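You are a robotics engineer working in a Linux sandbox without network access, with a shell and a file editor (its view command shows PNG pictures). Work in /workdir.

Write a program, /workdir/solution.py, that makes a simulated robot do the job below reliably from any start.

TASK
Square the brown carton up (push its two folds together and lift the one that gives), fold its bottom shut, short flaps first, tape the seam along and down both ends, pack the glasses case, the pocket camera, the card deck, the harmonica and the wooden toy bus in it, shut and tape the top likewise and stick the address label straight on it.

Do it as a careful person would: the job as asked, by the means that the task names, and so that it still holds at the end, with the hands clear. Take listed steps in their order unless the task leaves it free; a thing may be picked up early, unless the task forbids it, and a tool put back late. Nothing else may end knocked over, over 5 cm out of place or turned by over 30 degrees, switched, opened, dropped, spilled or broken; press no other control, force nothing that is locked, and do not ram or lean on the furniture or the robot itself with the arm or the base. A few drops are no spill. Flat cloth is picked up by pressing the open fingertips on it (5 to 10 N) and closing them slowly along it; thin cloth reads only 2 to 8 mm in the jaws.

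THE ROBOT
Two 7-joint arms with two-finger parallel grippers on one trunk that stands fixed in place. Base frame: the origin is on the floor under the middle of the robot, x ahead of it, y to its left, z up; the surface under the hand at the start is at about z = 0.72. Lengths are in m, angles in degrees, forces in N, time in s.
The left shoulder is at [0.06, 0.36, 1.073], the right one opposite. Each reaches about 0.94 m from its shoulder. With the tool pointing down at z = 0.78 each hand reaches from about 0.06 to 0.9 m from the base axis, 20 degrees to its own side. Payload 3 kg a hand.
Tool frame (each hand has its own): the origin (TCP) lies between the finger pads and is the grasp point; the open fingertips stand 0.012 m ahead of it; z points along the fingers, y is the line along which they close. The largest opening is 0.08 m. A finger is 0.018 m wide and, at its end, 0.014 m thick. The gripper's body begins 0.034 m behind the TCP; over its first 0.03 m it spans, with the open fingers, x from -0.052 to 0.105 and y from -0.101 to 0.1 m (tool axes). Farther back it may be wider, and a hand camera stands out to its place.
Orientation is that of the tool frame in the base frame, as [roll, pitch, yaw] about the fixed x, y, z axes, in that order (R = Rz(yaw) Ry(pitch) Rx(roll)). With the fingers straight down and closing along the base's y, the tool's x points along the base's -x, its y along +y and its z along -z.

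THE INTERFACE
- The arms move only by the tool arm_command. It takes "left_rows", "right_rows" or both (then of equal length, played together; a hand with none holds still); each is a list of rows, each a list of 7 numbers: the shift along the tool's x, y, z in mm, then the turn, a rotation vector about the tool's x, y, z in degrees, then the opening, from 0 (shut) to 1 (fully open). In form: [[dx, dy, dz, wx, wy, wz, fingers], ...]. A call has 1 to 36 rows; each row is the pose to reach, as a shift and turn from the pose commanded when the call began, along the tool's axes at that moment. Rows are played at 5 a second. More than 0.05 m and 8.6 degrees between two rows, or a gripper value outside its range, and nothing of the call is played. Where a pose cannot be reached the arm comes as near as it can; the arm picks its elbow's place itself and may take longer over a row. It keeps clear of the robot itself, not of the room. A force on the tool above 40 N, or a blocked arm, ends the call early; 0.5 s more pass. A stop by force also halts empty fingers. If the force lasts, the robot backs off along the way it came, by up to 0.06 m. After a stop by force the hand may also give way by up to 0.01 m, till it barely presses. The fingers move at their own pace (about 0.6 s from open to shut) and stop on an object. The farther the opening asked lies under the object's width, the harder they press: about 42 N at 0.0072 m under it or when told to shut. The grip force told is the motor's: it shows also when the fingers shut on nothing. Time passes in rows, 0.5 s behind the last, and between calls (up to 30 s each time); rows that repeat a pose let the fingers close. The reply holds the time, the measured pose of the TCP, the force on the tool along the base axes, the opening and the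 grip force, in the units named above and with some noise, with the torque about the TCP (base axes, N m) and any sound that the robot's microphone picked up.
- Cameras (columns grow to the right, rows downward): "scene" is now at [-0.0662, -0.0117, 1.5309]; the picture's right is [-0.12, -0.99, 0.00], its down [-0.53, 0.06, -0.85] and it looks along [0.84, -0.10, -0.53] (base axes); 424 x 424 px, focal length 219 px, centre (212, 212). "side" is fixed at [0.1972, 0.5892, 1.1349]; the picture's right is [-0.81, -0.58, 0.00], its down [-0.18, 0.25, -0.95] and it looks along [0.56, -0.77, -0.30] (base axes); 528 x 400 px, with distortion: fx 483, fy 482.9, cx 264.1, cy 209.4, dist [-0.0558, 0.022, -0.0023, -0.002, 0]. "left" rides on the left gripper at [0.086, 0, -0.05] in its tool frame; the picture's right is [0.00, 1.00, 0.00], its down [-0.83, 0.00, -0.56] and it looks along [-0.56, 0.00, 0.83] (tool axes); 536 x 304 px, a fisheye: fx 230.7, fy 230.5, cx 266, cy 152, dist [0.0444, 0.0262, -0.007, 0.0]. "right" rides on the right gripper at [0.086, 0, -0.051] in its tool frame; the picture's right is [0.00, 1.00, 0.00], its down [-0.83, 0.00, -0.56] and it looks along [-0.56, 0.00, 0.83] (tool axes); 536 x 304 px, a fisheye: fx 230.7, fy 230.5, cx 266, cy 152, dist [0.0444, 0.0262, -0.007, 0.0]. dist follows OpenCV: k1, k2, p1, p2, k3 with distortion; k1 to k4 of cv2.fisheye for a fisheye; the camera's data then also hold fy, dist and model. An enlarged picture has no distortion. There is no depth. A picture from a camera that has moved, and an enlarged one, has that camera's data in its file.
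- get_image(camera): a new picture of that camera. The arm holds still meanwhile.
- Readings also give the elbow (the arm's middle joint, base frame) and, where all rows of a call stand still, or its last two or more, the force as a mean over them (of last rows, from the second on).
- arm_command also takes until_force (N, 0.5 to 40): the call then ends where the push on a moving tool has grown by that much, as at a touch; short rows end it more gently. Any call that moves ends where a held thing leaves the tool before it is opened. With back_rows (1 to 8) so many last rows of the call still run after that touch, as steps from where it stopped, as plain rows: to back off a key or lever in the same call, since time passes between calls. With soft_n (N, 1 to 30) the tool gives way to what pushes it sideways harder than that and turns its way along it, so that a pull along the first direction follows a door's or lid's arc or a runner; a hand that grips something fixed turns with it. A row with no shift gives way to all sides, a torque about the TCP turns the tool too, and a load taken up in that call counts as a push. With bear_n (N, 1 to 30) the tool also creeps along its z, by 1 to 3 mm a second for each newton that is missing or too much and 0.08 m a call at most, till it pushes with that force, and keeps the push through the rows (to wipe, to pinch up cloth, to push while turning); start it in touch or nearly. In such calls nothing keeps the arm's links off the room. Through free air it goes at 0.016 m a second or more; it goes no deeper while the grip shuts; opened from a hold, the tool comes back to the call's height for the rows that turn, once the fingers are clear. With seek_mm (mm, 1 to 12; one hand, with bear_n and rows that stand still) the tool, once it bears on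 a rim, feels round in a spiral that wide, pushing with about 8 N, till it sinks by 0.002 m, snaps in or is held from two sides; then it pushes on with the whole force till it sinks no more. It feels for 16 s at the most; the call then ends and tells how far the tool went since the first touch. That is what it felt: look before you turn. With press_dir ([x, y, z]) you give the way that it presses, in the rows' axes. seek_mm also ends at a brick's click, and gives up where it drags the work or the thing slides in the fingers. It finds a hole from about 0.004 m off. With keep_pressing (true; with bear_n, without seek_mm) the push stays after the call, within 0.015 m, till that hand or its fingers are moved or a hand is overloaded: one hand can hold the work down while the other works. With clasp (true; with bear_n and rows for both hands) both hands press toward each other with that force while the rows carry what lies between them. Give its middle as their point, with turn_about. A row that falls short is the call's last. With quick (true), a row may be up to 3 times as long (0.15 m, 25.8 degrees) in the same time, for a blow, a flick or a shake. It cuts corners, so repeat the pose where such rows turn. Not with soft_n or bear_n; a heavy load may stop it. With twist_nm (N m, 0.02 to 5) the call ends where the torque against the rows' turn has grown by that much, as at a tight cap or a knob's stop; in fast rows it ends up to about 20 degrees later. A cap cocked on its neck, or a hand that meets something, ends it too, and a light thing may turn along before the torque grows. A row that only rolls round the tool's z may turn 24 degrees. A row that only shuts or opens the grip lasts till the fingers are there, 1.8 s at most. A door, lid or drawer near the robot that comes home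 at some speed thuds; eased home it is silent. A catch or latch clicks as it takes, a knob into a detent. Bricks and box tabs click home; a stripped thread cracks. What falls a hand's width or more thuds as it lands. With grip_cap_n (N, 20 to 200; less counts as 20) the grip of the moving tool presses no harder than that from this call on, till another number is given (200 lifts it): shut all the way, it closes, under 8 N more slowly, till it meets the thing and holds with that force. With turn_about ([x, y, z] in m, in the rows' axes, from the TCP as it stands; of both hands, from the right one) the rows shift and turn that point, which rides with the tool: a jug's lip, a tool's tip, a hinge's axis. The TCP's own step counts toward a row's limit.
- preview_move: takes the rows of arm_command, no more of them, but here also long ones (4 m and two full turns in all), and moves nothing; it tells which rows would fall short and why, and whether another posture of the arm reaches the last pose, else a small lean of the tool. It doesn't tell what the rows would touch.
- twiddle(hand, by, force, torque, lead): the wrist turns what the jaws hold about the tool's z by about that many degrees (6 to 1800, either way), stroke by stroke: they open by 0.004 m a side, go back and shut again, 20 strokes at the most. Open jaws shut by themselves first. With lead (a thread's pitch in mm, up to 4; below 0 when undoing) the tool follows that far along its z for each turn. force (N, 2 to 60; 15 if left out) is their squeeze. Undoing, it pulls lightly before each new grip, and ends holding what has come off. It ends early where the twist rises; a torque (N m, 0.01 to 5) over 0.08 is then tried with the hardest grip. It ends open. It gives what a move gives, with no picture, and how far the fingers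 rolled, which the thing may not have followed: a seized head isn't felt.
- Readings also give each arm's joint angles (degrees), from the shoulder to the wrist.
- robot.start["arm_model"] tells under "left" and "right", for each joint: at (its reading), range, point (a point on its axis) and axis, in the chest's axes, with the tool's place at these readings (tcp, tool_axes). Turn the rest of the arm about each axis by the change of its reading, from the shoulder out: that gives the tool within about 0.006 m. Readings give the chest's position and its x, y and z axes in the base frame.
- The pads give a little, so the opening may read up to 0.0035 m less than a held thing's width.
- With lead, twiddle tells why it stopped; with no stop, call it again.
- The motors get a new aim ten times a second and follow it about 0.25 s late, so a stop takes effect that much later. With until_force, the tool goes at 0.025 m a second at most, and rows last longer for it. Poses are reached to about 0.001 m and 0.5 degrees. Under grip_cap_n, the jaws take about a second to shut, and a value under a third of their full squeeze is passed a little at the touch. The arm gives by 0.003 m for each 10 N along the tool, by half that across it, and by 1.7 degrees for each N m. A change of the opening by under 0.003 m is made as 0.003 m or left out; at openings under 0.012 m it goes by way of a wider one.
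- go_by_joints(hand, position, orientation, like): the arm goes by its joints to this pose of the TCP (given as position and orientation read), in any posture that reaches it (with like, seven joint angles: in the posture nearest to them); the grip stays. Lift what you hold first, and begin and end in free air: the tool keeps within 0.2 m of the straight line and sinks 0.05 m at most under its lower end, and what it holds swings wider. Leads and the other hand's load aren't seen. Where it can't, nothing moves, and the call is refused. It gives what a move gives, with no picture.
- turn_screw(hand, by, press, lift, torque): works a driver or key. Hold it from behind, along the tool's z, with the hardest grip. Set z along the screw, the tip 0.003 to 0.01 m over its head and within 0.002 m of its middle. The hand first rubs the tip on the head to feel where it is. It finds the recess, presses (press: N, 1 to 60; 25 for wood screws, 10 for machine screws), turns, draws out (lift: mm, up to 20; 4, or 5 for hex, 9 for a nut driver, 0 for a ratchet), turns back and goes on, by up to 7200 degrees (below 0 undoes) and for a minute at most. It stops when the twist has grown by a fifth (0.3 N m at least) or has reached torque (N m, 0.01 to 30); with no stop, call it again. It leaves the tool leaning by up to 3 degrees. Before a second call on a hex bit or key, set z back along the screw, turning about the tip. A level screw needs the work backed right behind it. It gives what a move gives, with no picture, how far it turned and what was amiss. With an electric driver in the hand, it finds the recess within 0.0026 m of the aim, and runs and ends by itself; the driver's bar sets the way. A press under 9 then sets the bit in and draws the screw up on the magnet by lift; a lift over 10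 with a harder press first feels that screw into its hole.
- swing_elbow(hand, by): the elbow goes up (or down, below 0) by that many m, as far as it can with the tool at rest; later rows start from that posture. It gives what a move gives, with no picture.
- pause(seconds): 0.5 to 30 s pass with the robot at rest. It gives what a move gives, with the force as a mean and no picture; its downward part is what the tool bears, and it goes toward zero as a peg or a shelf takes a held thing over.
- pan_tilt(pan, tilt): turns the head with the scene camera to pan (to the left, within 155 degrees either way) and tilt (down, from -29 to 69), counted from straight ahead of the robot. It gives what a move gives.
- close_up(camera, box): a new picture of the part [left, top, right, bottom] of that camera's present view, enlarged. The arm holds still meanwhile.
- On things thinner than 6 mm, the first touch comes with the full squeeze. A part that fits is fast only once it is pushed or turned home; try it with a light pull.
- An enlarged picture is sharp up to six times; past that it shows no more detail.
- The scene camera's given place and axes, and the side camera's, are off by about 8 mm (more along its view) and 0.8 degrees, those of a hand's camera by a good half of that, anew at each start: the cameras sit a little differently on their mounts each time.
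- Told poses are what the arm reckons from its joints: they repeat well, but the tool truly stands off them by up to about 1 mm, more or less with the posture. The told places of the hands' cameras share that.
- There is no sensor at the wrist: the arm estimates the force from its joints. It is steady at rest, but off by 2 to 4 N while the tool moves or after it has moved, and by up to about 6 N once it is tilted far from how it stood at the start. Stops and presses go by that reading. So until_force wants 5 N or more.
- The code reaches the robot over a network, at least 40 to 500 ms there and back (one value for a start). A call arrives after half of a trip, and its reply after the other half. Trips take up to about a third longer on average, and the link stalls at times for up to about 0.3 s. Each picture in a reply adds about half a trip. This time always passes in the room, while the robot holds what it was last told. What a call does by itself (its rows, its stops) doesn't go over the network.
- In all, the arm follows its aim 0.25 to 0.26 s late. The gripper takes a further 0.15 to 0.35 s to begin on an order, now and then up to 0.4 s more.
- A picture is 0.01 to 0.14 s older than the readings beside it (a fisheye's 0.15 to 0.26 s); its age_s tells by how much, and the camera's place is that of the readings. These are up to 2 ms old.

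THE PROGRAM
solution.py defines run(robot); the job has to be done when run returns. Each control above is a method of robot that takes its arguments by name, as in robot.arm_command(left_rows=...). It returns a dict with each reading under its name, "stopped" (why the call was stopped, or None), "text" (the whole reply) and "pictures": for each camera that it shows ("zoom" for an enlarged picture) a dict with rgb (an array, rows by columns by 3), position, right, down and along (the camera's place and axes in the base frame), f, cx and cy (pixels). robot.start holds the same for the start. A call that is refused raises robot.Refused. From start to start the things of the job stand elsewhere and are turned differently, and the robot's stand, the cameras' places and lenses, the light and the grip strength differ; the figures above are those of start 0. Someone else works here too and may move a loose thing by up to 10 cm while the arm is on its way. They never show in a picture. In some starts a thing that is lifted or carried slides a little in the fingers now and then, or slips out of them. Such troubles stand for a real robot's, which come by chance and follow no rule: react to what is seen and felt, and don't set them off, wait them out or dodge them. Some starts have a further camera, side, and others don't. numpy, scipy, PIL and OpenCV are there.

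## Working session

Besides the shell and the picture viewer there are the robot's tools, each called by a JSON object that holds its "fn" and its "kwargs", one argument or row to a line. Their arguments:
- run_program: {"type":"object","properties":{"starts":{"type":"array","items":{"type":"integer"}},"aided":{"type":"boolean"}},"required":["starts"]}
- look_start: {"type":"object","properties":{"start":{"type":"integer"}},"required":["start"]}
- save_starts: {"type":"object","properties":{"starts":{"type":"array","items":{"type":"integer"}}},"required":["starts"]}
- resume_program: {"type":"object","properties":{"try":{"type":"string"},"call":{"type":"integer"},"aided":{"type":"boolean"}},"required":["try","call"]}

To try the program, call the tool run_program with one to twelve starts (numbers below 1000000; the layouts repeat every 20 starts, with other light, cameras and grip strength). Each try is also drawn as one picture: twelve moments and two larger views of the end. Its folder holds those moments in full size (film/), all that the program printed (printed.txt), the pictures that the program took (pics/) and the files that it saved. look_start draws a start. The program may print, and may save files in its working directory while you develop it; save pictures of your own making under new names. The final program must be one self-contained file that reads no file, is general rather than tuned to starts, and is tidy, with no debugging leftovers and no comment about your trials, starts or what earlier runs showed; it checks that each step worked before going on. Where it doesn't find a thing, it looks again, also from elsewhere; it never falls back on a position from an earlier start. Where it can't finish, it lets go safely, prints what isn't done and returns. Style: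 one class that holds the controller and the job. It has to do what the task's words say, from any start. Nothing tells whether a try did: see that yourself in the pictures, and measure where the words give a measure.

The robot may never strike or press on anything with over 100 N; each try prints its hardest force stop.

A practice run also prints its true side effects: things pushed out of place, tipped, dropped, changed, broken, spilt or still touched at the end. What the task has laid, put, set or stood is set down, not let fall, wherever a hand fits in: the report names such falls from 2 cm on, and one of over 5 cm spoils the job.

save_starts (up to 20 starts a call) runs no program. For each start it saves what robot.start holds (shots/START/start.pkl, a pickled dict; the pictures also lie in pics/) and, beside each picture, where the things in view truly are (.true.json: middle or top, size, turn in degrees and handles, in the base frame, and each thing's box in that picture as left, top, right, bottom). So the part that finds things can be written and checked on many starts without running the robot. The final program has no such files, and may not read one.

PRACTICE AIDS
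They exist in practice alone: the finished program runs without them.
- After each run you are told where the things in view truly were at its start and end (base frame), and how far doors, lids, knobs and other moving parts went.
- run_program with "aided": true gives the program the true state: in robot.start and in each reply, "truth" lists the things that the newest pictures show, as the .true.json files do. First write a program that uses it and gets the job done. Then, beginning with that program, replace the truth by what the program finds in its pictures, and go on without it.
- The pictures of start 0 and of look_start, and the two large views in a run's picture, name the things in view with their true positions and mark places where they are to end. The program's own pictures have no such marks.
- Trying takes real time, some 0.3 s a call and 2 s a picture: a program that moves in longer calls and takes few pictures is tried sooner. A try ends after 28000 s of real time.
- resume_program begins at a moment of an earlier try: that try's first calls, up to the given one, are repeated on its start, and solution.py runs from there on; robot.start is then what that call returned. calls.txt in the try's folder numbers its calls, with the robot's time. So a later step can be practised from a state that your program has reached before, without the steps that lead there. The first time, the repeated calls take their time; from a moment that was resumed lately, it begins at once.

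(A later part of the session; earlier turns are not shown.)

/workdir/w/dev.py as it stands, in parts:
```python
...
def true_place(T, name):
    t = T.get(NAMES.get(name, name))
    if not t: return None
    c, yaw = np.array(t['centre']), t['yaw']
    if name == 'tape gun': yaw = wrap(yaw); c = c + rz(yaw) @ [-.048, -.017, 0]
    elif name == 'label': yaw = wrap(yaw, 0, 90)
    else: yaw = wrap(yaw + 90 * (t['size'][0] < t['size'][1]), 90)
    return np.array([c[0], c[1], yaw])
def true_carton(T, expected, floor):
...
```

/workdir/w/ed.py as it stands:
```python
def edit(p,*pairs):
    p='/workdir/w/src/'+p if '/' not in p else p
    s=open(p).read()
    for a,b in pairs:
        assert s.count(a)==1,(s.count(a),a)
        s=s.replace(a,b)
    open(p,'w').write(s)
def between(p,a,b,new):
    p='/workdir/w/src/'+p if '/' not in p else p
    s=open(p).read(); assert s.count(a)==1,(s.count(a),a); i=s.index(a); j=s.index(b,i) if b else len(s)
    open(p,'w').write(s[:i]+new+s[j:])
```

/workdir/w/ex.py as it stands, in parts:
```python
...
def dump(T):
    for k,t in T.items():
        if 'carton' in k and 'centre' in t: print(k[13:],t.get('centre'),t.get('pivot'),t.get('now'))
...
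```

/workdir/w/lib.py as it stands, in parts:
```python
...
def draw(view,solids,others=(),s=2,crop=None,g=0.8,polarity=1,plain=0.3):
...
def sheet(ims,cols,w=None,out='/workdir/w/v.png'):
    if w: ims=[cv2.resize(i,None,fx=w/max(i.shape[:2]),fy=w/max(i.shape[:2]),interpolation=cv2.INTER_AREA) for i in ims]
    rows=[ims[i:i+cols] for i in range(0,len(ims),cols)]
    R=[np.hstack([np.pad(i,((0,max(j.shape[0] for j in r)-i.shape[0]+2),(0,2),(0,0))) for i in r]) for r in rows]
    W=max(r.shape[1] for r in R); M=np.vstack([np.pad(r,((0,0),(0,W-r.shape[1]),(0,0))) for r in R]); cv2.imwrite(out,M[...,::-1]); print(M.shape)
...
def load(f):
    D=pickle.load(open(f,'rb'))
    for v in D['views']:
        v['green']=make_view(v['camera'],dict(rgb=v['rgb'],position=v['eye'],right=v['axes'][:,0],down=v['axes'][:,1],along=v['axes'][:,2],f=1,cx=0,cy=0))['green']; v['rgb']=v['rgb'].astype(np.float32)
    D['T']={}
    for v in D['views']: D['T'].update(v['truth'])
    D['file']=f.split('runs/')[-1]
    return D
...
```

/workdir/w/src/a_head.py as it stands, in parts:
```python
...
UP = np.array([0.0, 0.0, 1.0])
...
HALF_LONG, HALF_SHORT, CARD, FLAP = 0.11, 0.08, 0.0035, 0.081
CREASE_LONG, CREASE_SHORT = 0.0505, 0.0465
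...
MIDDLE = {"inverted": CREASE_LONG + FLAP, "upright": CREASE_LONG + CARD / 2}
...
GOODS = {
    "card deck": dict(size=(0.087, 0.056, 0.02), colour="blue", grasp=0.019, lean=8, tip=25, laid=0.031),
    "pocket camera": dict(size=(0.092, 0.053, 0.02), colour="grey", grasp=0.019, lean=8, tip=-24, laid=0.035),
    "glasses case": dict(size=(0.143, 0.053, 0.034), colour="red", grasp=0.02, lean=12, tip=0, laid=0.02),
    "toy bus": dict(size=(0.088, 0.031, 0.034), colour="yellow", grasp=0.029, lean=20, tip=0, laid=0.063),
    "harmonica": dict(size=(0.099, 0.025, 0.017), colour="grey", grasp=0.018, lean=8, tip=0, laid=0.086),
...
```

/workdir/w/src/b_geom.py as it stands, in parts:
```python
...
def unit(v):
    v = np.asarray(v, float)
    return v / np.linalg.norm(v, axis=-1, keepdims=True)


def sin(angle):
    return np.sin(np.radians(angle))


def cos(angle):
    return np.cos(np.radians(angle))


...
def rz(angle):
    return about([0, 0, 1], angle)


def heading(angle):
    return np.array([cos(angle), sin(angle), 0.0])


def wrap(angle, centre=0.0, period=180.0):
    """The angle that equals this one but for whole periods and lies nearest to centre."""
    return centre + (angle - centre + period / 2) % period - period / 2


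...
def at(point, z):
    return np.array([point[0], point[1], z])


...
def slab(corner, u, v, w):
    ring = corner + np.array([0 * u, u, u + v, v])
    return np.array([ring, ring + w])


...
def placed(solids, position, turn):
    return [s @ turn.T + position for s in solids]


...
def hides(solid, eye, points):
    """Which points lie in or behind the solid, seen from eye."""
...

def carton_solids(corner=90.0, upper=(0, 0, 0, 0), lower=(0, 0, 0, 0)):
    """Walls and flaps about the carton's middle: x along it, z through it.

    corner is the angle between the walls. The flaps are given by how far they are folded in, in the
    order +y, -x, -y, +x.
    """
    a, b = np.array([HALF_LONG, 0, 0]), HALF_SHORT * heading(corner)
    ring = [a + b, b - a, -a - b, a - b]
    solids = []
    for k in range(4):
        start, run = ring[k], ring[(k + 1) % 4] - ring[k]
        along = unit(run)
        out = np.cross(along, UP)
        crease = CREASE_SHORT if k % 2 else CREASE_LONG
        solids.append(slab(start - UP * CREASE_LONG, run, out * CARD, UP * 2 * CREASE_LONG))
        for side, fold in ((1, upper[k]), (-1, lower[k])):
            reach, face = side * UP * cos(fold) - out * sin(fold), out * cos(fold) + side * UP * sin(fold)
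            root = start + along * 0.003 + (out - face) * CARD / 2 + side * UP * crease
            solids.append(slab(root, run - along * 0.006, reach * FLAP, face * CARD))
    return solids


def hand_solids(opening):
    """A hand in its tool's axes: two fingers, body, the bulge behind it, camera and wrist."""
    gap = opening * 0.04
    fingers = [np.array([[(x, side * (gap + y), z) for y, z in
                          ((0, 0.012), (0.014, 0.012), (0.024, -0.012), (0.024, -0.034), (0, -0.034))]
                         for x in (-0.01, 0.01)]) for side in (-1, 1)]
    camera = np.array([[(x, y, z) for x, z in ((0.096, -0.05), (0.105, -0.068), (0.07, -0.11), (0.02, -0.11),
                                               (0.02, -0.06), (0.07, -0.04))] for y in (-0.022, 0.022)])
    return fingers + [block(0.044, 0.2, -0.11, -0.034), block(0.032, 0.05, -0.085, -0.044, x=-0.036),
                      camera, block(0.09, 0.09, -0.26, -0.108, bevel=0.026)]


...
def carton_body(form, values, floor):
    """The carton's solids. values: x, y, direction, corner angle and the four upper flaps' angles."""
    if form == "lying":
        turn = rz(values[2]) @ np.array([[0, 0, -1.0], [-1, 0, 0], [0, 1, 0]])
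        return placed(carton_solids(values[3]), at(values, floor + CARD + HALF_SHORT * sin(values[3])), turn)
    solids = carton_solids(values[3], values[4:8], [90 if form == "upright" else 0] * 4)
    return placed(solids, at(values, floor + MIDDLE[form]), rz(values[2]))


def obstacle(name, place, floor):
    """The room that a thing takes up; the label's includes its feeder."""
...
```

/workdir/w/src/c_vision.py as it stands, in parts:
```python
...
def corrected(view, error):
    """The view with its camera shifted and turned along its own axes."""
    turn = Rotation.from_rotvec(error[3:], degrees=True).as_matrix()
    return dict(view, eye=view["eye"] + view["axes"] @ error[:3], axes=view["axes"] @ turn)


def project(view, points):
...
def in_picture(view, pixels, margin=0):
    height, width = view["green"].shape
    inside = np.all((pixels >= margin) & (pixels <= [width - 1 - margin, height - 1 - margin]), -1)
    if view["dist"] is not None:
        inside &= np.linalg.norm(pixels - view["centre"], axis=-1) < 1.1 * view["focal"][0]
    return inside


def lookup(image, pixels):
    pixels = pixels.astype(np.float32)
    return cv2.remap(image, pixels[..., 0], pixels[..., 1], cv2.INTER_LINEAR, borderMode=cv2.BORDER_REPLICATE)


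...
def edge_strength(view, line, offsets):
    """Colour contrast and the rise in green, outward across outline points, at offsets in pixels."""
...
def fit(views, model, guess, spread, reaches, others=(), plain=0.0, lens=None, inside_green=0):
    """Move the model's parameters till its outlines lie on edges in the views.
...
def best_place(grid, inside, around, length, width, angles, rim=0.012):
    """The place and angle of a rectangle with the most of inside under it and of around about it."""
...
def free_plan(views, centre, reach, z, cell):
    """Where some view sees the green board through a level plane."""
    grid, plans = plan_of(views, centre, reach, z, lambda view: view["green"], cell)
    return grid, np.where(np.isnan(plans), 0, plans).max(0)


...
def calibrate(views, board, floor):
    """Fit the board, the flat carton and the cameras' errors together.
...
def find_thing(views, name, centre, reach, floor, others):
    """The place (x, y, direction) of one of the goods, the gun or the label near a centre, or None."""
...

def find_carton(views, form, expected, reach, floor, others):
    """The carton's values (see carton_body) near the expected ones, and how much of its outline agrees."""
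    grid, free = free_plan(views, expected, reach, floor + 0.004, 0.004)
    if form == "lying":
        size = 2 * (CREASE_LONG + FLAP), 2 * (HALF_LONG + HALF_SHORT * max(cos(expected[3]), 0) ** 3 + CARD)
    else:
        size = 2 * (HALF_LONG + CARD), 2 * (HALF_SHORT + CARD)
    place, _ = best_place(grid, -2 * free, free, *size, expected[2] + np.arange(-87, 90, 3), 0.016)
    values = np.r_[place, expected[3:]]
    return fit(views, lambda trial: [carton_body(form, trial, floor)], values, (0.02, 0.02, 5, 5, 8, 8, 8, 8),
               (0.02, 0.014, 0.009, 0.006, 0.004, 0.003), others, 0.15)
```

```bash
cd /workdir && cat > /tmp/e.py <<'E'
exec(open('/workdir/w/ed.py').read())
between('c_vision.py','def find_carton(',None,'''def flap_angles(views, form, values, floor, others):
    """For each upper flap in turn, the angle at which its free edges show best and no board shows through it."""
    values, angles = values.copy(), np.arange(-70.0, 101, 2)
    steps = np.linspace(0.05, 0.95, 10)
    spots = np.array([(s, 1) for s in np.linspace(0.03, 0.97, 20)] + [(e, s) for e in (0, 1) for s in steps[3:]]
                     + list(product(steps[1::2], (0.55, 0.85))))
    edge = np.arange(len(spots)) < 34
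    for flap in (0, 2, 1, 3):
        solids, trials = carton_body(form, values, floor), []
        for angle in angles:
            values[4 + flap], kept = angle, values[4 + flap]
            trials.append(placed([flap_solid(values[3], flap, 1, angle)], at(values, floor + MIDDLE[form]),
                                 rz(values[2]))[0].mean(0))
            values[4 + flap] = kept
        rings = np.array(trials)
        run, reach = rings[:, 1:2] - rings[:, :1], rings[:, 3:] - rings[:, :1]
        points = rings[:, :1] + run * spots[:, :1] + reach * spots[:, 1:]
        along = unit(np.where(spots[:, 1:] == 1, run, reach)).reshape(-1, 3)
        points, score = points.reshape(-1, 3), -np.minimum(np.abs(angles - values[4 + flap]) / 8, 3)
        for view in views:
            sight = unit(points - view["eye"])
            seen = in_picture(view, project(view, points), 4)
            for solid in solids[:3 * flap + 1] + solids[3 * flap + 2:] + [*others, *view["blind"]]:
                seen &= ~hides(solid, view["eye"], points - sight * 0.004)
            line = dict(points=points, along=along, out=unit(np.cross(along, sight)))
            offsets = np.linspace(-1, 1, 7) * 0.003 * view["focal"][0] / np.linalg.norm(points[0] - view["eye"])
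            pixels, _, _, contrast, _ = edge_strength(view, line, offsets)
            sharp = np.clip(contrast * (1 - 0.4 * np.linspace(-1, 1, 7) ** 2) / 0.08, 0, 1).max(1) - 0.55
            green = lookup(view["green"], pixels[None])[0]
            score += (seen * np.where(np.tile(edge, len(angles)), sharp, -2 * green)).reshape(len(angles), -1).sum(1)
        values[4 + flap] = angles[score.argmax()]
    return values


def fit_carton(views, form, guess, floor, others):
    """The carton's values (see carton_body) near a guess, and how much of its outline agrees with the views."""
    def model(values):
        return [carton_body(form, values, floor)]

    values, _ = fit(views, model, guess, (0.02, 0.02, 5, 4, 2, 2, 2, 2), (0.02, 0.012, 0.007), others, 0.15)
    if form != "lying":
        values = flap_angles(views, form, values, floor, others)
    return fit(views, model, values, (0.01, 0.01, 3, 3, 3, 3, 3, 3), (0.006, 0.004, 0.003), others, 0.3)


def footprint(views, form, guess, reach, floor):
    """The guess, moved to where the carton hides the board."""
    grid, free = free_plan(views, guess, reach, floor + 0.004, 0.004)
    if form == "lying":
        size = 2 * (CREASE_LONG + FLAP), 2 * (HALF_LONG + HALF_SHORT * max(cos(guess[3]), 0) ** 3 + CARD)
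    else:
        size = 2 * (HALF_LONG + CARD), 2 * (HALF_SHORT + CARD)
    place, _ = best_place(grid, -2 * free, free, *size, guess[2] + np.arange(-87, 90, 3), 0.016)
    return np.r_[place, guess[3:]]
''')
between('b_geom.py','def carton_solids(','def hand_solids','''def wall_line(corner, k):
    """Where the inside of a wall begins, how it runs, and its outward direction; walls go +y, -x, -y, +x."""
    a, b = np.array([HALF_LONG, 0, 0]), HALF_SHORT * heading(corner)
    ring = [a + b, b - a, -a - b, a - b]
    run = ring[(k + 1) % 4] - ring[k]
    return ring[k], run, unit([run[1], -run[0], 0])


def flap_solid(corner, k, side, fold):
    """The upper (side 1) or lower (-1) flap of a wall, folded in by an angle."""
    start, run, out = wall_line(corner, k)
    reach, face = side * UP * cos(fold) - out * sin(fold), out * cos(fold) + side * UP * sin(fold)
    root = start + unit(run) * 0.003 + (out - face) * CARD / 2 + side * UP * (CREASE_SHORT if k % 2 else CREASE_LONG)
    return slab(root, run - unit(run) * 0.006, reach * FLAP, face * CARD)


def carton_solids(corner=90.0, upper=(0, 0, 0, 0), lower=0.0):
    """Each wall and its two flaps about the carton's middle, x along it; corner is the angle between the walls."""
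    solids = []
    for k in range(4):
        start, run, out = wall_line(corner, k)
        solids += [slab(start - UP * CREASE_LONG, run, out * CARD, UP * 2 * CREASE_LONG),
                   flap_solid(corner, k, 1, upper[k]), flap_solid(corner, k, -1, lower)]
    return solids


''')
edit('b_geom.py',('[90 if form == "upright" else 0] * 4','90 if form == "upright" else 0'))
E
python /tmp/e.py; cat > w/t10.py <<'E'
exec(open('/workdir/w/lib.py').read())
from multiprocessing import Pool
def one(f):
    D=load(f); form,v=true_carton(D['T'],D['carton'],D['floor'])
    if form is None: return f+' no truth'
    others=[s for n,p in D['places'].items() for s in obstacle(n,p,D['floor'])]
    t=time.process_time(); p,share=fit_carton(D['views'],D['form'],D['carton'],D['floor'],others)
    v=true_carton(D['T'],p,D['floor'])[1]; e=(p-v)*[1e3,1e3,1,1,1,1,1,1]; e[2]=wrap(e[2])
    return dict(f=D['file'],stage=D['stage'],share=share,e=e,t=time.process_time()-t,v=v,n=len(D['views']))
if __name__=='__main__':
    R=[r for r in Pool(2).map(one,sys.argv[1:]) if not isinstance(r,str)]; pickle.dump(R,open('/tmp/R.pkl','wb'))
    for k in sorted({(r['stage'],r['v'][3]<30) for r in R}):
        S=[r for r in R if (r['stage'],r['v'][3]<30)==k]; E=np.array([r['e'] for r in S])
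        print(k[0],len(S),'share %.2f-%.2f'%(min(r['share'] for r in S),max(r['share'] for r in S)),'mean',np.round(E.mean(0),1),'max',np.round(abs(E).max(0),1),'%.1fs'%np.mean([r['t'] for r in S]))
E
export OMP_NUM_THREADS=1 OPENBLAS_NUM_THREADS=1; ls runs/07[1-9]*/v*_carton.pkl | wc -l; time python w/t10.py runs/07[3-9]*/v*_carton.pkl | sed -E 's/ +/ /g'
```

```text
149
1 6 share 0.79-0.93 mean [-1.2 0.4 -0.1 0.1 0. 0. 0. 0. ] max [1.8 1.7 0.7 0.7 0. 0. 0. 0. ] 0.4s
1 6 share 0.87-0.99 mean [-0.4 0.4 -0.2 0.2 0. 0. 0. 0. ] max [1. 1.1 0.7 0.4 0. 0. 0. 0. ] 0.4s
2 6 share 0.72-0.94 mean [-0.4 0.6 0.3 0.1 -0.6 -0.6 1.4 -0.6] max [0.8 1.8 1.2 0.8 0.8 2.7 2.5 2.4] 0.8s
3 6 share 0.77-0.92 mean [-0.2 0.4 -0.1 0. -0.7 -1.5 1.6 -1.1] max [0.9 1.1 0.6 0.5 1. 1.8 2.4 2.2] 0.8s
4 9 share 0.66-0.89 mean [-0.5 0.4 0. -0.4 -1.6 -0.6 0.6 -0.2] max [1.1 2.1 0.4 0.9 3.4 1.9 2.1 2.9] 0.8s
5 9 share 0.51-0.69 mean [ -0.5 3.1 -0.6 1. -0.6 -115.2 1.5 -81.9] max [ 1.7 5.9 1.3 1.9 2.6 142.3 1.7 121.4] 1.0s
7 10 share 0.44-0.92 mean [ -0.6 0.2 -0.4 -0.4 -8.6 -28.4 -15.8 -23.7] max [ 1.3 2. 0.9 1.4 27.9 135.1 102.7 69.1] 0.8s
8 4 share 0.89-0.96 mean [-0.3 0.3 -0.3 0.2 -0.1 -0.4 0.5 1.1] max [1.3 0.8 0.5 0.3 0.5 0.7 1.7 1.5] 0.8s
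9 4 share 0.79-0.89 mean [-0.8 0.8 0.1 -1.7 0.5 -0.9 -0.7 -0. ] max [1.1 1. 0.4 2.4 2.1 2.5 1. 0.3] 0.8s
10 4 share 0.82-0.89 mean [-0.8 0.8 -0. -1.7 -0.8 -0. -0.3 -0.5] max [1.2 1.4 0.2 2.4 1. 0.3 0.6 0.6] 0.8s
11 5 share 0.80-0.87 mean [-0.9 0.6 0. -1.4 -0.8 -0. 0.1 -1.3] max [1.5 1.2 0.2 2.4 1. 0.2 0.7 2.7] 0.8s
12 5 share 0.81-0.88 mean [-1. 1. 0.1 -1.5 -0.8 -0. -0.3 -1. ] max [1.5 1.8 0.2 2.4 1.1 0.3 0.7 2.7] 0.7s
13 5 share 0.82-0.89 mean [-1. 1. 0. -1.5 -0.7 -0. -0.4 -0.9] max [1.8 1.8 0.2 2.4 1. 0.2 0.9 2.4] 0.7s
14 5 share 0.81-0.88 mean [-0.9 1. 0. -1.4 -0.8 -0. 0.5 -1.1] max [1.5 1.8 0.2 2.3 1.2 0.2 3.1 3. ] 0.7s
15 5 share 0.73-0.81 mean [-0.7 1.2 -0. -1.3 -0.7 -1.6 -0.4 -0.7] max [1.3 2.4 0.4 2.2 1. 2.2 0.8 1.9] 0.7s
16 5 share 0.81-0.85 mean [-0.4 0.5 -0. -0.1 0.3 -1.2 0.2 -0.4] max [1. 1. 0.3 0.8 2.4 1.8 0.8 1.9] 0.7s
17 5 share 0.68-0.80 mean [ -1.9 1.4 -0.1 0.4 -1.5 -89.7 -0.3 -0.1] max [ 2.6 2.5 0.7 0.8 2. 135. 1.1 0.2] 0.9s
19 3 share 0.59-0.66 mean [ -0.6 0.8 -0.4 -0.8 -4.4 -132.1 -15.5 -31.7] max [ 1. 1. 0.4 1.2 14.9 133.2 16.6 85.9] 0.7s
real	0m40.159s
user	1m16.743s
sys	0m0.761s
```

```bash
cd /workdir && cat > /tmp/e.py <<'E'
exec(open('/workdir/w/ed.py').read())
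between('c_vision.py','def flap_angles(','        run, reach = rings','''def flap_angles(views, form, values, floor, others):
    """For each upper flap in turn, the angle at which its free edges show best and no board shows through it."""
    values, angles, steps = values.copy(), np.arange(-70.0, 101, 2), np.linspace(0.05, 0.95, 10)
    spots = np.array([(s, 1) for s in np.linspace(0.03, 0.97, 20)] + [(e, s) for e in (0, 1) for s in steps[3:]]
                     + list(product(steps[1::2], (0.55, 0.85))))
    edge = np.arange(len(spots)) < 34
    for flap in (0, 2, 1, 3):
        if flap % 2 and values[[4, 6]].min() > 60:
            values[4 + flap] = 90
            continue
        solids = carton_body(form, values, floor)
        rings = np.mean(placed([flap_solid(values[3], flap, 1, angle) for angle in angles],
                               at(values, floor + MIDDLE[form]), rz(values[2])), 1)
''')
between('c_vision.py','    values, _ = fit(views, model, guess, (0.02','def footprint','''    def refine(values):
        return fit(views, model, values, (0.01, 0.01, 3, 3, 3, 3, 3, 3), (0.006, 0.004, 0.003), others, 0.3)

    rough, _ = fit(views, model, guess, (0.02, 0.02, 5, 4, 2, 2, 2, 2), (0.02, 0.012, 0.007), others, 0.15)
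    if form == "lying":
        return refine(rough)
    kept, sought = refine(rough), refine(flap_angles(views, form, rough, floor, others))
    return sought if sought[1] > kept[1] + 0.01 else kept


''')
E
python /tmp/e.py; export OMP_NUM_THREADS=1 OPENBLAS_NUM_THREADS=1; python w/t10.py runs/07[3-9]*/v*_carton.pkl | sed -E 's/ +/ /g' | grep -E "^(4|5|7|15|16|17|19) "; cat > w/t11.py <<'E'
exec(open('/workdir/w/lib.py').read())
ims=[]
for f in sys.argv[1:]:
    D=load('/workdir/runs/'+f); others=[s for n,p in D['places'].items() for s in obstacle(n,p,D['floor'])]
    p,share=fit_carton(D['views'],D['form'],D['carton'],D['floor'],others); print(f,share,p,true_carton(D['T'],p,D['floor'])[1])
    row=[draw(w,[carton_body(D['form'],p,D['floor'])],others,s=1.5,g=.7,crop=25) for w in D['views']]
    ims.append(np.hstack([cv2.resize(r,None,fx=270/r.shape[0],fy=270/r.shape[0],interpolation=cv2.INTER_AREA) for r in row]))
sheet(ims,1)
E
python w/t11.py $(python -c "
import pickle
R=pickle.load(open('/tmp/R.pkl','rb'))
for st in (5,7,17): print(min([r for r in R if r['stage']==st],key=lambda r:r['share'])['f'])")
```

```text
4 9 share 0.66-0.90 mean [-0.5 0.4 0. -0.4 -1.3 -0.5 0.8 0.4] max [1. 2.1 0.4 0.9 2.3 1.8 2.4 2.8] 1.0s
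5 9 share 0.53-0.76 mean [-0.5 3. -0.6 1. 0.3 -0.1 -0. -0. ] max [1.7 5.6 1.3 1.9 1. 0.2 1. 0.1] 1.0s
7 10 share 0.65-0.92 mean [-0.6 0.1 -0.4 -0.4 0.4 -0.2 0.4 0.1] max [1.3 2.1 0.9 1.2 1.1 0.8 1.3 0.2] 0.9s
15 5 share 0.74-0.81 mean [-0.7 1.2 -0. -1.3 -0.7 -1.6 -0.3 -0.7] max [1.2 2.4 0.4 2.2 1. 2.1 0.8 1.9] 0.9s
16 5 share 0.81-0.85 mean [-0.4 0.5 -0. -0.1 0.3 -1.2 0.2 -0.4] max [1. 1. 0.3 0.8 2.4 1.8 0.8 1.9] 0.9s
17 5 share 0.79-0.84 mean [-1.9 1.4 -0.1 0.4 0.5 -0.1 -0.2 -0.1] max [2.5 2.5 0.7 0.7 0.6 0.1 0.7 0.2] 0.9s
19 3 share 0.84-0.87 mean [-0.3 0.6 -0.4 -0.9 0.2 0. -0.2 0.1] max [0.9 1. 0.5 1.2 0.5 0.1 0.5 0.2] 0.7s
076_start17/v007_carton.pkl 0.5308483290488432 [  0.7015  -0.1694 -22.3097  92.9902  91.1108  90.      89.9429  90.    ] [  0.7025  -0.1745 -22.3244  91.8916  90.3     90.1     90.3     90.    ]
077_start11/v015_carton.pkl 0.6546091015169195 [  0.6838  -0.1936 -18.9167  91.3463  90.0452  90.1     90.2806  90.    ] [  0.6845  -0.1915 -18.1925  91.5268  90.3     90.      90.2     90.    ]
076_start17/v060_carton.pkl 0.7885532591414944 [  0.7035  -0.1671 -26.0461  89.4587  90.9264  90.      90.4053  89.9628] [  0.706   -0.168  -26.      89.1219  90.3     90.1     90.3     90.2   ]
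(816, 1237, 3)
```

View /workdir/w/v.png

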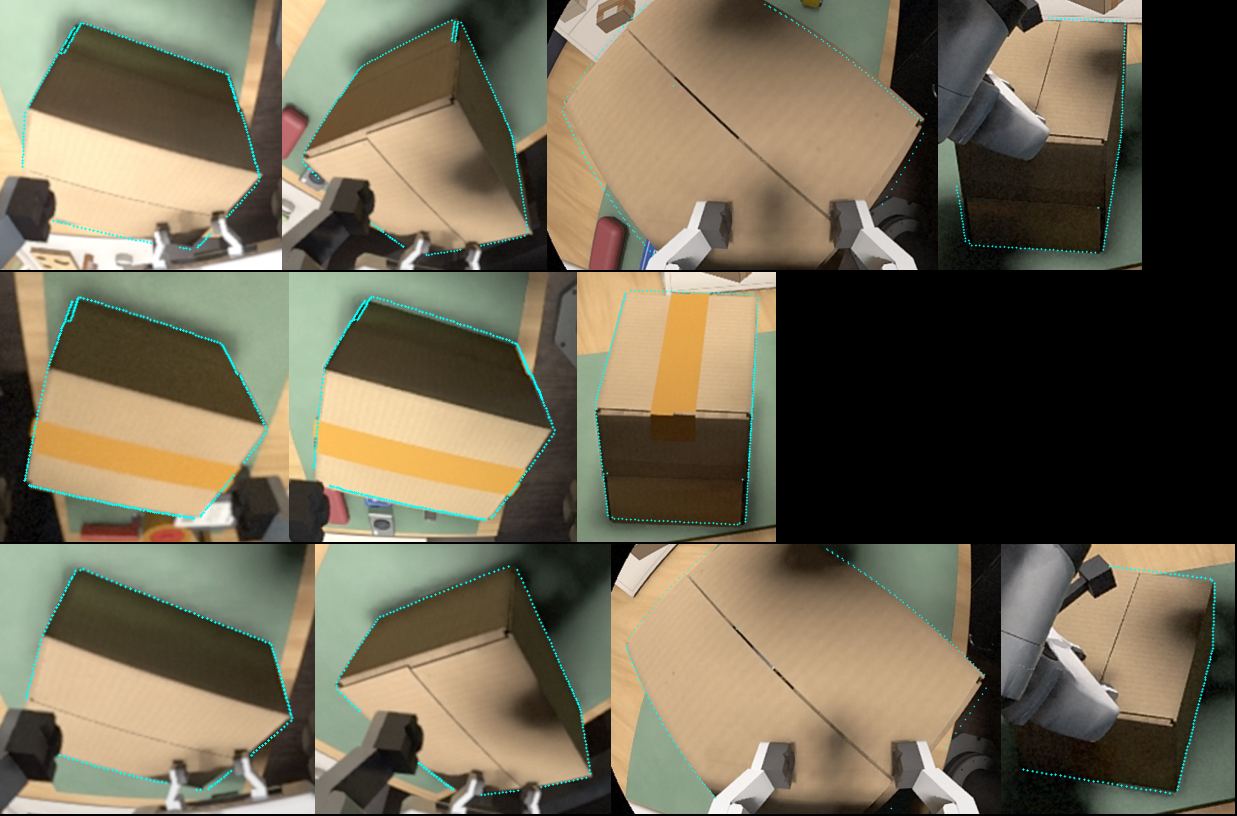

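```bash
cd /workdir && cat > w/t12.py <<'E'
exec(open('/workdir/w/lib.py').read())
from multiprocessing import Pool
def one(f):
    D=load(f); form,v=true_carton(D['T'],D['carton'],D['floor']); fl=D['floor']
    if form is None: return None
    others=[s for n,p in D['places'].items() for s in obstacle(n,p,fl)]; V=D['views']; rs=np.random.RandomState(hash(f)%999); out=[]
    if len(V)==4: V=V[:2]+V[3:]
    def rec(tag,fo,g):
        p,share=fit_carton(V,fo,g,fl,others); t=true_carton(D['T'],p,fl)[1]; e=(p-t)*[1e3,1e3,1,1,1,1,1,1]; e[2]=wrap(e[2])
        ok=fo==form and abs(e[:2]).max()<6 and abs(e[2:4]).max()<3.5 and abs(e[4:]).max()<7
        out.append((tag,D['stage'],ok,share,e,D['file']))
    rec('plain',form,D['carton'])
    g=D['carton'].copy(); g[:3]+=[*(.05*heading(rs.rand()*360))[:2],rs.choice([-20,20])]
    rec('off',form,g); rec('foot',form,footprint(V,form,g,.3,fl))
    if form!='lying':
        g=D['carton'].copy(); g[4:]=[0,0,0,0] if v[4:].max()>45 else [90,90,90,90]; rec('flaps',form,g)
    for fo in('lying','inverted','upright'):
        if fo!=form:
            g=D['carton'].copy(); g[3]=90
            if fo=='lying': g[2]=0
            rec('form',fo,footprint(V,fo,g,.3,fl))
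    if form=='lying':
        g=D['carton'].copy(); g[3]=45; rec('corner',form,footprint(V,form,g,.3,fl))
    return out
if __name__=='__main__':
    R=sum([r for r in Pool(2).map(one,sys.argv[1:]) if r],[]); pickle.dump(R,open('/tmp/R2.pkl','wb'))
    for tag in('plain','off','foot','flaps','form','corner'):
        G=[r[3] for r in R if r[0]==tag and r[2]]; B=[r for r in R if r[0]==tag and not r[2]]
        print(tag,'ok',len(G),np.round(np.percentile(G,[0,10,50]),2) if G else '','bad',len(B),[(r[1],round(r[3],2)) for r in sorted(B,key=lambda r:-r[3])[:8]])
    print(np.round([r[4] for r in R if r[0]=='plain' and r[1] in(5,17)],1)[:,:4].T)
E
export OMP_NUM_THREADS=1 OPENBLAS_NUM_THREADS=1; time python w/t12.py runs/07{6_start{0,2,14},9_start17}/v*_carton.pkl | sed -E 's/ +/ /g'
```

```text
plain ok 58 [0.66 0.76 0.84] bad 0 []
off ok 0 bad 58 [(17, 0.47), (5, 0.4), (13, 0.4), (5, 0.37), (16, 0.35), (2, 0.32), (9, 0.3), (12, 0.3)]
foot ok 58 [0.66 0.76 0.83] bad 0 []
flaps ok 48 [0.66 0.76 0.83] bad 4 [(7, 0.7), (7, 0.68), (19, 0.67), (7, 0.44)]
form ok 0 bad 116 [(5, 0.72), (17, 0.71), (5, 0.7), (3, 0.7), (5, 0.69), (17, 0.66), (17, 0.66), (7, 0.66)]
corner ok 0 bad 6 [(1, 0.29), (1, 0.2), (1, 0.19), (1, 0.15), (1, 0.14), (1, 0.14)]
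[[-0.4 -1.4 -0.4 -1.5 -1.8 -1.2 -2.3]
 [ 4.6 1.2 4.3 1.8 1.2 4.2 0.8]
 [-0.5 0. -0.5 -0.7 -0.8 -0.8 0.3]
 [ 1.4 0.2 1. 0.8 0.6 1.9 -0.1]]
real	3m15.356s
user	5m57.165s
sys	0m1.969s
```

```bash
cd /workdir && grep -l "left the tool" runs/*/log.txt runs/*/printed.txt 2>/dev/null; for R in 071_start8; do grep -B2 -A0 "left the tool" runs/$R/log.txt | grep -v ":wait" | sed -E 's/\[ +/[/g; s/ +/ /g; s/ q[-0-9,]+//' | cut -c1-250; grep -A30 "left the tool" runs/$R/log.txt | grep -E "true [^c]|true card" | cut -c1-80; done; cat > w/t13.py <<'E'
exec(open('/workdir/w/lib.py').read())
from multiprocessing import Pool
def one(f):
    D=load(f); out=[]; fl=D['floor']; V=D['views']
    if D['tag']=='survey':
        board,fl,carton,err,share=calibrate(V,D['board'],fl); V=[corrected(v,err[v['camera']]) for v in V[1:]]; S=carton_body('lying',carton,fl)
        jobs=[(n,board,(.26,.55)) for n in [*GOODS,'tape gun','label']]
    else: S=carton_body(D['form'],D['carton'],fl); jobs=[(D['name'],D['centre'],D['reach'])]
    for n,c,r in jobs:
        t=true_place(D['T'],n); t0=time.process_time(); p,share,score=find_thing(V,n,c,r,fl,S)
        if t is not None: out.append((n,D['tag']+str(len(V)),share,score,np.array([*(p-t)[:2]*1e3,wrap((p-t)[2])]),D['file'],time.process_time()-t0))
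    return out
if __name__=='__main__':
    R=sum(Pool(2).map(one,sys.argv[1:]),[]); pickle.dump(R,open('/tmp/R3.pkl','wb'))
    for k in sorted({r[:2] for r in R}):
        S=[r for r in R if r[:2]==k]; G=[r for r in S if np.hypot(*r[4][:2])<12]; E=np.array([r[4] for r in G] or [[0,0,0]])
        print(*k,len(S),'share %.2f score %.2f'%(min([r[2] for r in G]+[9]),min([r[3] for r in G]+[9])),'mean',np.round(E.mean(0),1),'max',np.round(abs(E).max(0),1),'BAD',[(r[5],round(r[2],2),round(r[3],2)) for r in S if np.hypot(*r[4][:2])>=12][:2],'%.1fs'%S[0][6])
E
export OMP_NUM_THREADS=1 OPENBLAS_NUM_THREADS=1; time python w/t13.py runs/07[3-9]*/v*_{find,survey}.pkl | sed -E 's/ +/ /g'
```

```text
runs/071_start8/log.txt
runs/046_start1/printed.txt
runs/048_start1/printed.txt
runs/049_start1/printed.txt
runs/053_start1/printed.txt
runs/071_start8/printed.txt
206 get_image right
 truth pocket camera [0.578, 0.089, 0.833] yaw -90.0 tilt 0 [0.819, 0.847]
207 lay_in t=482 |r p[0.606 0.0111 0.9864] F[2. 1. 1.] g0.0000 ## heard: thud / stopped in row 8 (right hand): the held thing left the tool; the commanded pose is now the measured one
--
314 get_image right
 truth card deck [0.772, 0.074, 0.829] yaw -89.0 tilt 1 [0.819, 0.839]
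315 lay_in t=690 |r p[0.7301 -0.0692 0.9862] F[1. -1. 2.] g0.0000 ## heard: thud / stopped in row 12 (right hand): the held thing left the tool; the commanded pose is now the measured one
--
456 swing t=979 |l p[0.5406 0.2794 1.0998] F[-2. -1. 4.] g0.0797 |r p[0.5672 -0.2206 0.9641] F[2. -0. 1.] g0.0560 q14,4,0,130,0,45,104
457 swing t=983 |r p[0.5683 -0.2201 0.8842] F[1. -1. 2.] g0.0560
458 swing t=986 |r p[0.6058 -0.2196 0.8972] F[-3. -0. 1.] g0.0035 ## stopped in row 11 (right hand): the held thing left the tool; the commanded pose is now the measured one
   true pocket camera [  0.598   0.037 106.   ]
   true pocket camera [  0.598   0.037 106.   ]
   true pocket camera [  0.598   0.037 106.   ]
   true card deck [  0.74   -0.045 127.   ]
card deck find1 16 share 0.88 score 0.80 mean [-0.3 0. -0.4] max [1.3 2.3 1.4] BAD [] 0.4s
card deck find2 8 share 0.85 score 0.94 mean [-0.3 -0.1 -0.3] max [1.2 2.1 0.8] BAD [] 0.2s
card deck survey8 6 share 0.97 score 1.28 mean [ 0.2 0.5 -0.2] max [0.5 1.4 0.6] BAD [] 4.5s
glasses case find1 20 share 0.96 score 1.29 mean [-0.5 0.4 -0.5] max [1.9 2.1 1. ] BAD [] 0.4s
glasses case find2 10 share 0.97 score 1.29 mean [-0.5 0.2 -0.4] max [1.7 2.1 0.7] BAD [] 0.2s
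glasses case survey8 6 share 0.82 score 1.11 mean [-0.2 0.2 -0.2] max [1.1 1.2 0.7] BAD [] 4.5s
harmonica find1 10 share 0.84 score 1.06 mean [-1.2 -1.3 0. ] max [2.1 3.5 0.4] BAD [] 0.4s
harmonica find2 5 share 0.87 score 1.18 mean [-1.3 -1.5 -0.1] max [2. 2.7 0.4] BAD [] 0.2s
harmonica survey8 6 share 0.86 score 1.25 mean [ 0.3 0.1 -0.1] max [1.1 0.9 0.5] BAD [] 4.0s
label find1 4 share 0.68 score 1.21 mean [ 4.9 0.7 -0.2] max [10.8 1.9 0.3] BAD [] 0.4s
label find2 2 share 1.00 score 1.35 mean [-0.7 0.8 -0.2] max [0.8 1.8 0.2] BAD [] 0.3s
label survey8 6 share 0.98 score 1.31 mean [-0.8 -0.2 -0.2] max [1.9 1.6 0.6] BAD [] 6.0s
pocket camera find1 18 share 0.73 score 1.38 mean [-0.1 1.9 -0.1] max [2.8 4.8 2.4] BAD [] 0.3s
pocket camera find2 9 share 0.77 score 1.40 mean [0.2 1.9 0.1] max [2.6 4.1 1.2] BAD [] 0.2s
pocket camera survey8 6 share 0.66 score 1.49 mean [-1.3 1.6 0.7] max [2.1 2.4 4. ] BAD [] 4.6s
tape gun find1 16 share 9.00 score 9.00 mean [0. 0. 0.] max [0 0 0] BAD [('073_start3/v060_find.pkl', 0.19, 0.0), ('074_start8/v009_find.pkl', 0.14, -0.0)] 0.4s
tape gun find2 16 share 0.94 score 0.13 mean [ 0.3 0.3 -0.5] max [2. 1.5 1. ] BAD [('073_start3/v061_find.pkl', 0.35, 0.12), ('076_start0/v010_find.pkl', 0.49, 0.13)] 0.3s
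tape gun survey8 6 share 0.93 score 0.02 mean [1.1 0.5 0. ] max [2.3 0.9 0.2] BAD [('076_start0/v001_survey.pkl', 0.11, -0.0), ('076_start17/v001_survey.pkl', 0.11, -0.0)] 4.3s
toy bus find1 10 share 0.79 score 1.27 mean [-0.9 -1.2 -0.2] max [1.4 3.7 0.6] BAD [] 0.4s
toy bus find2 5 share 0.88 score 1.35 mean [-0.9 -0.8 -0. ] max [1.2 2.3 0.3] BAD [] 0.2s
toy bus survey8 6 share 0.91 score 0.65 mean [-0.5 -0.5 -0.2] max [1.9 1.9 0.6] BAD [] 4.3s
real	4m22.005s
user	4m35.467s
sys	0m11.061s
```

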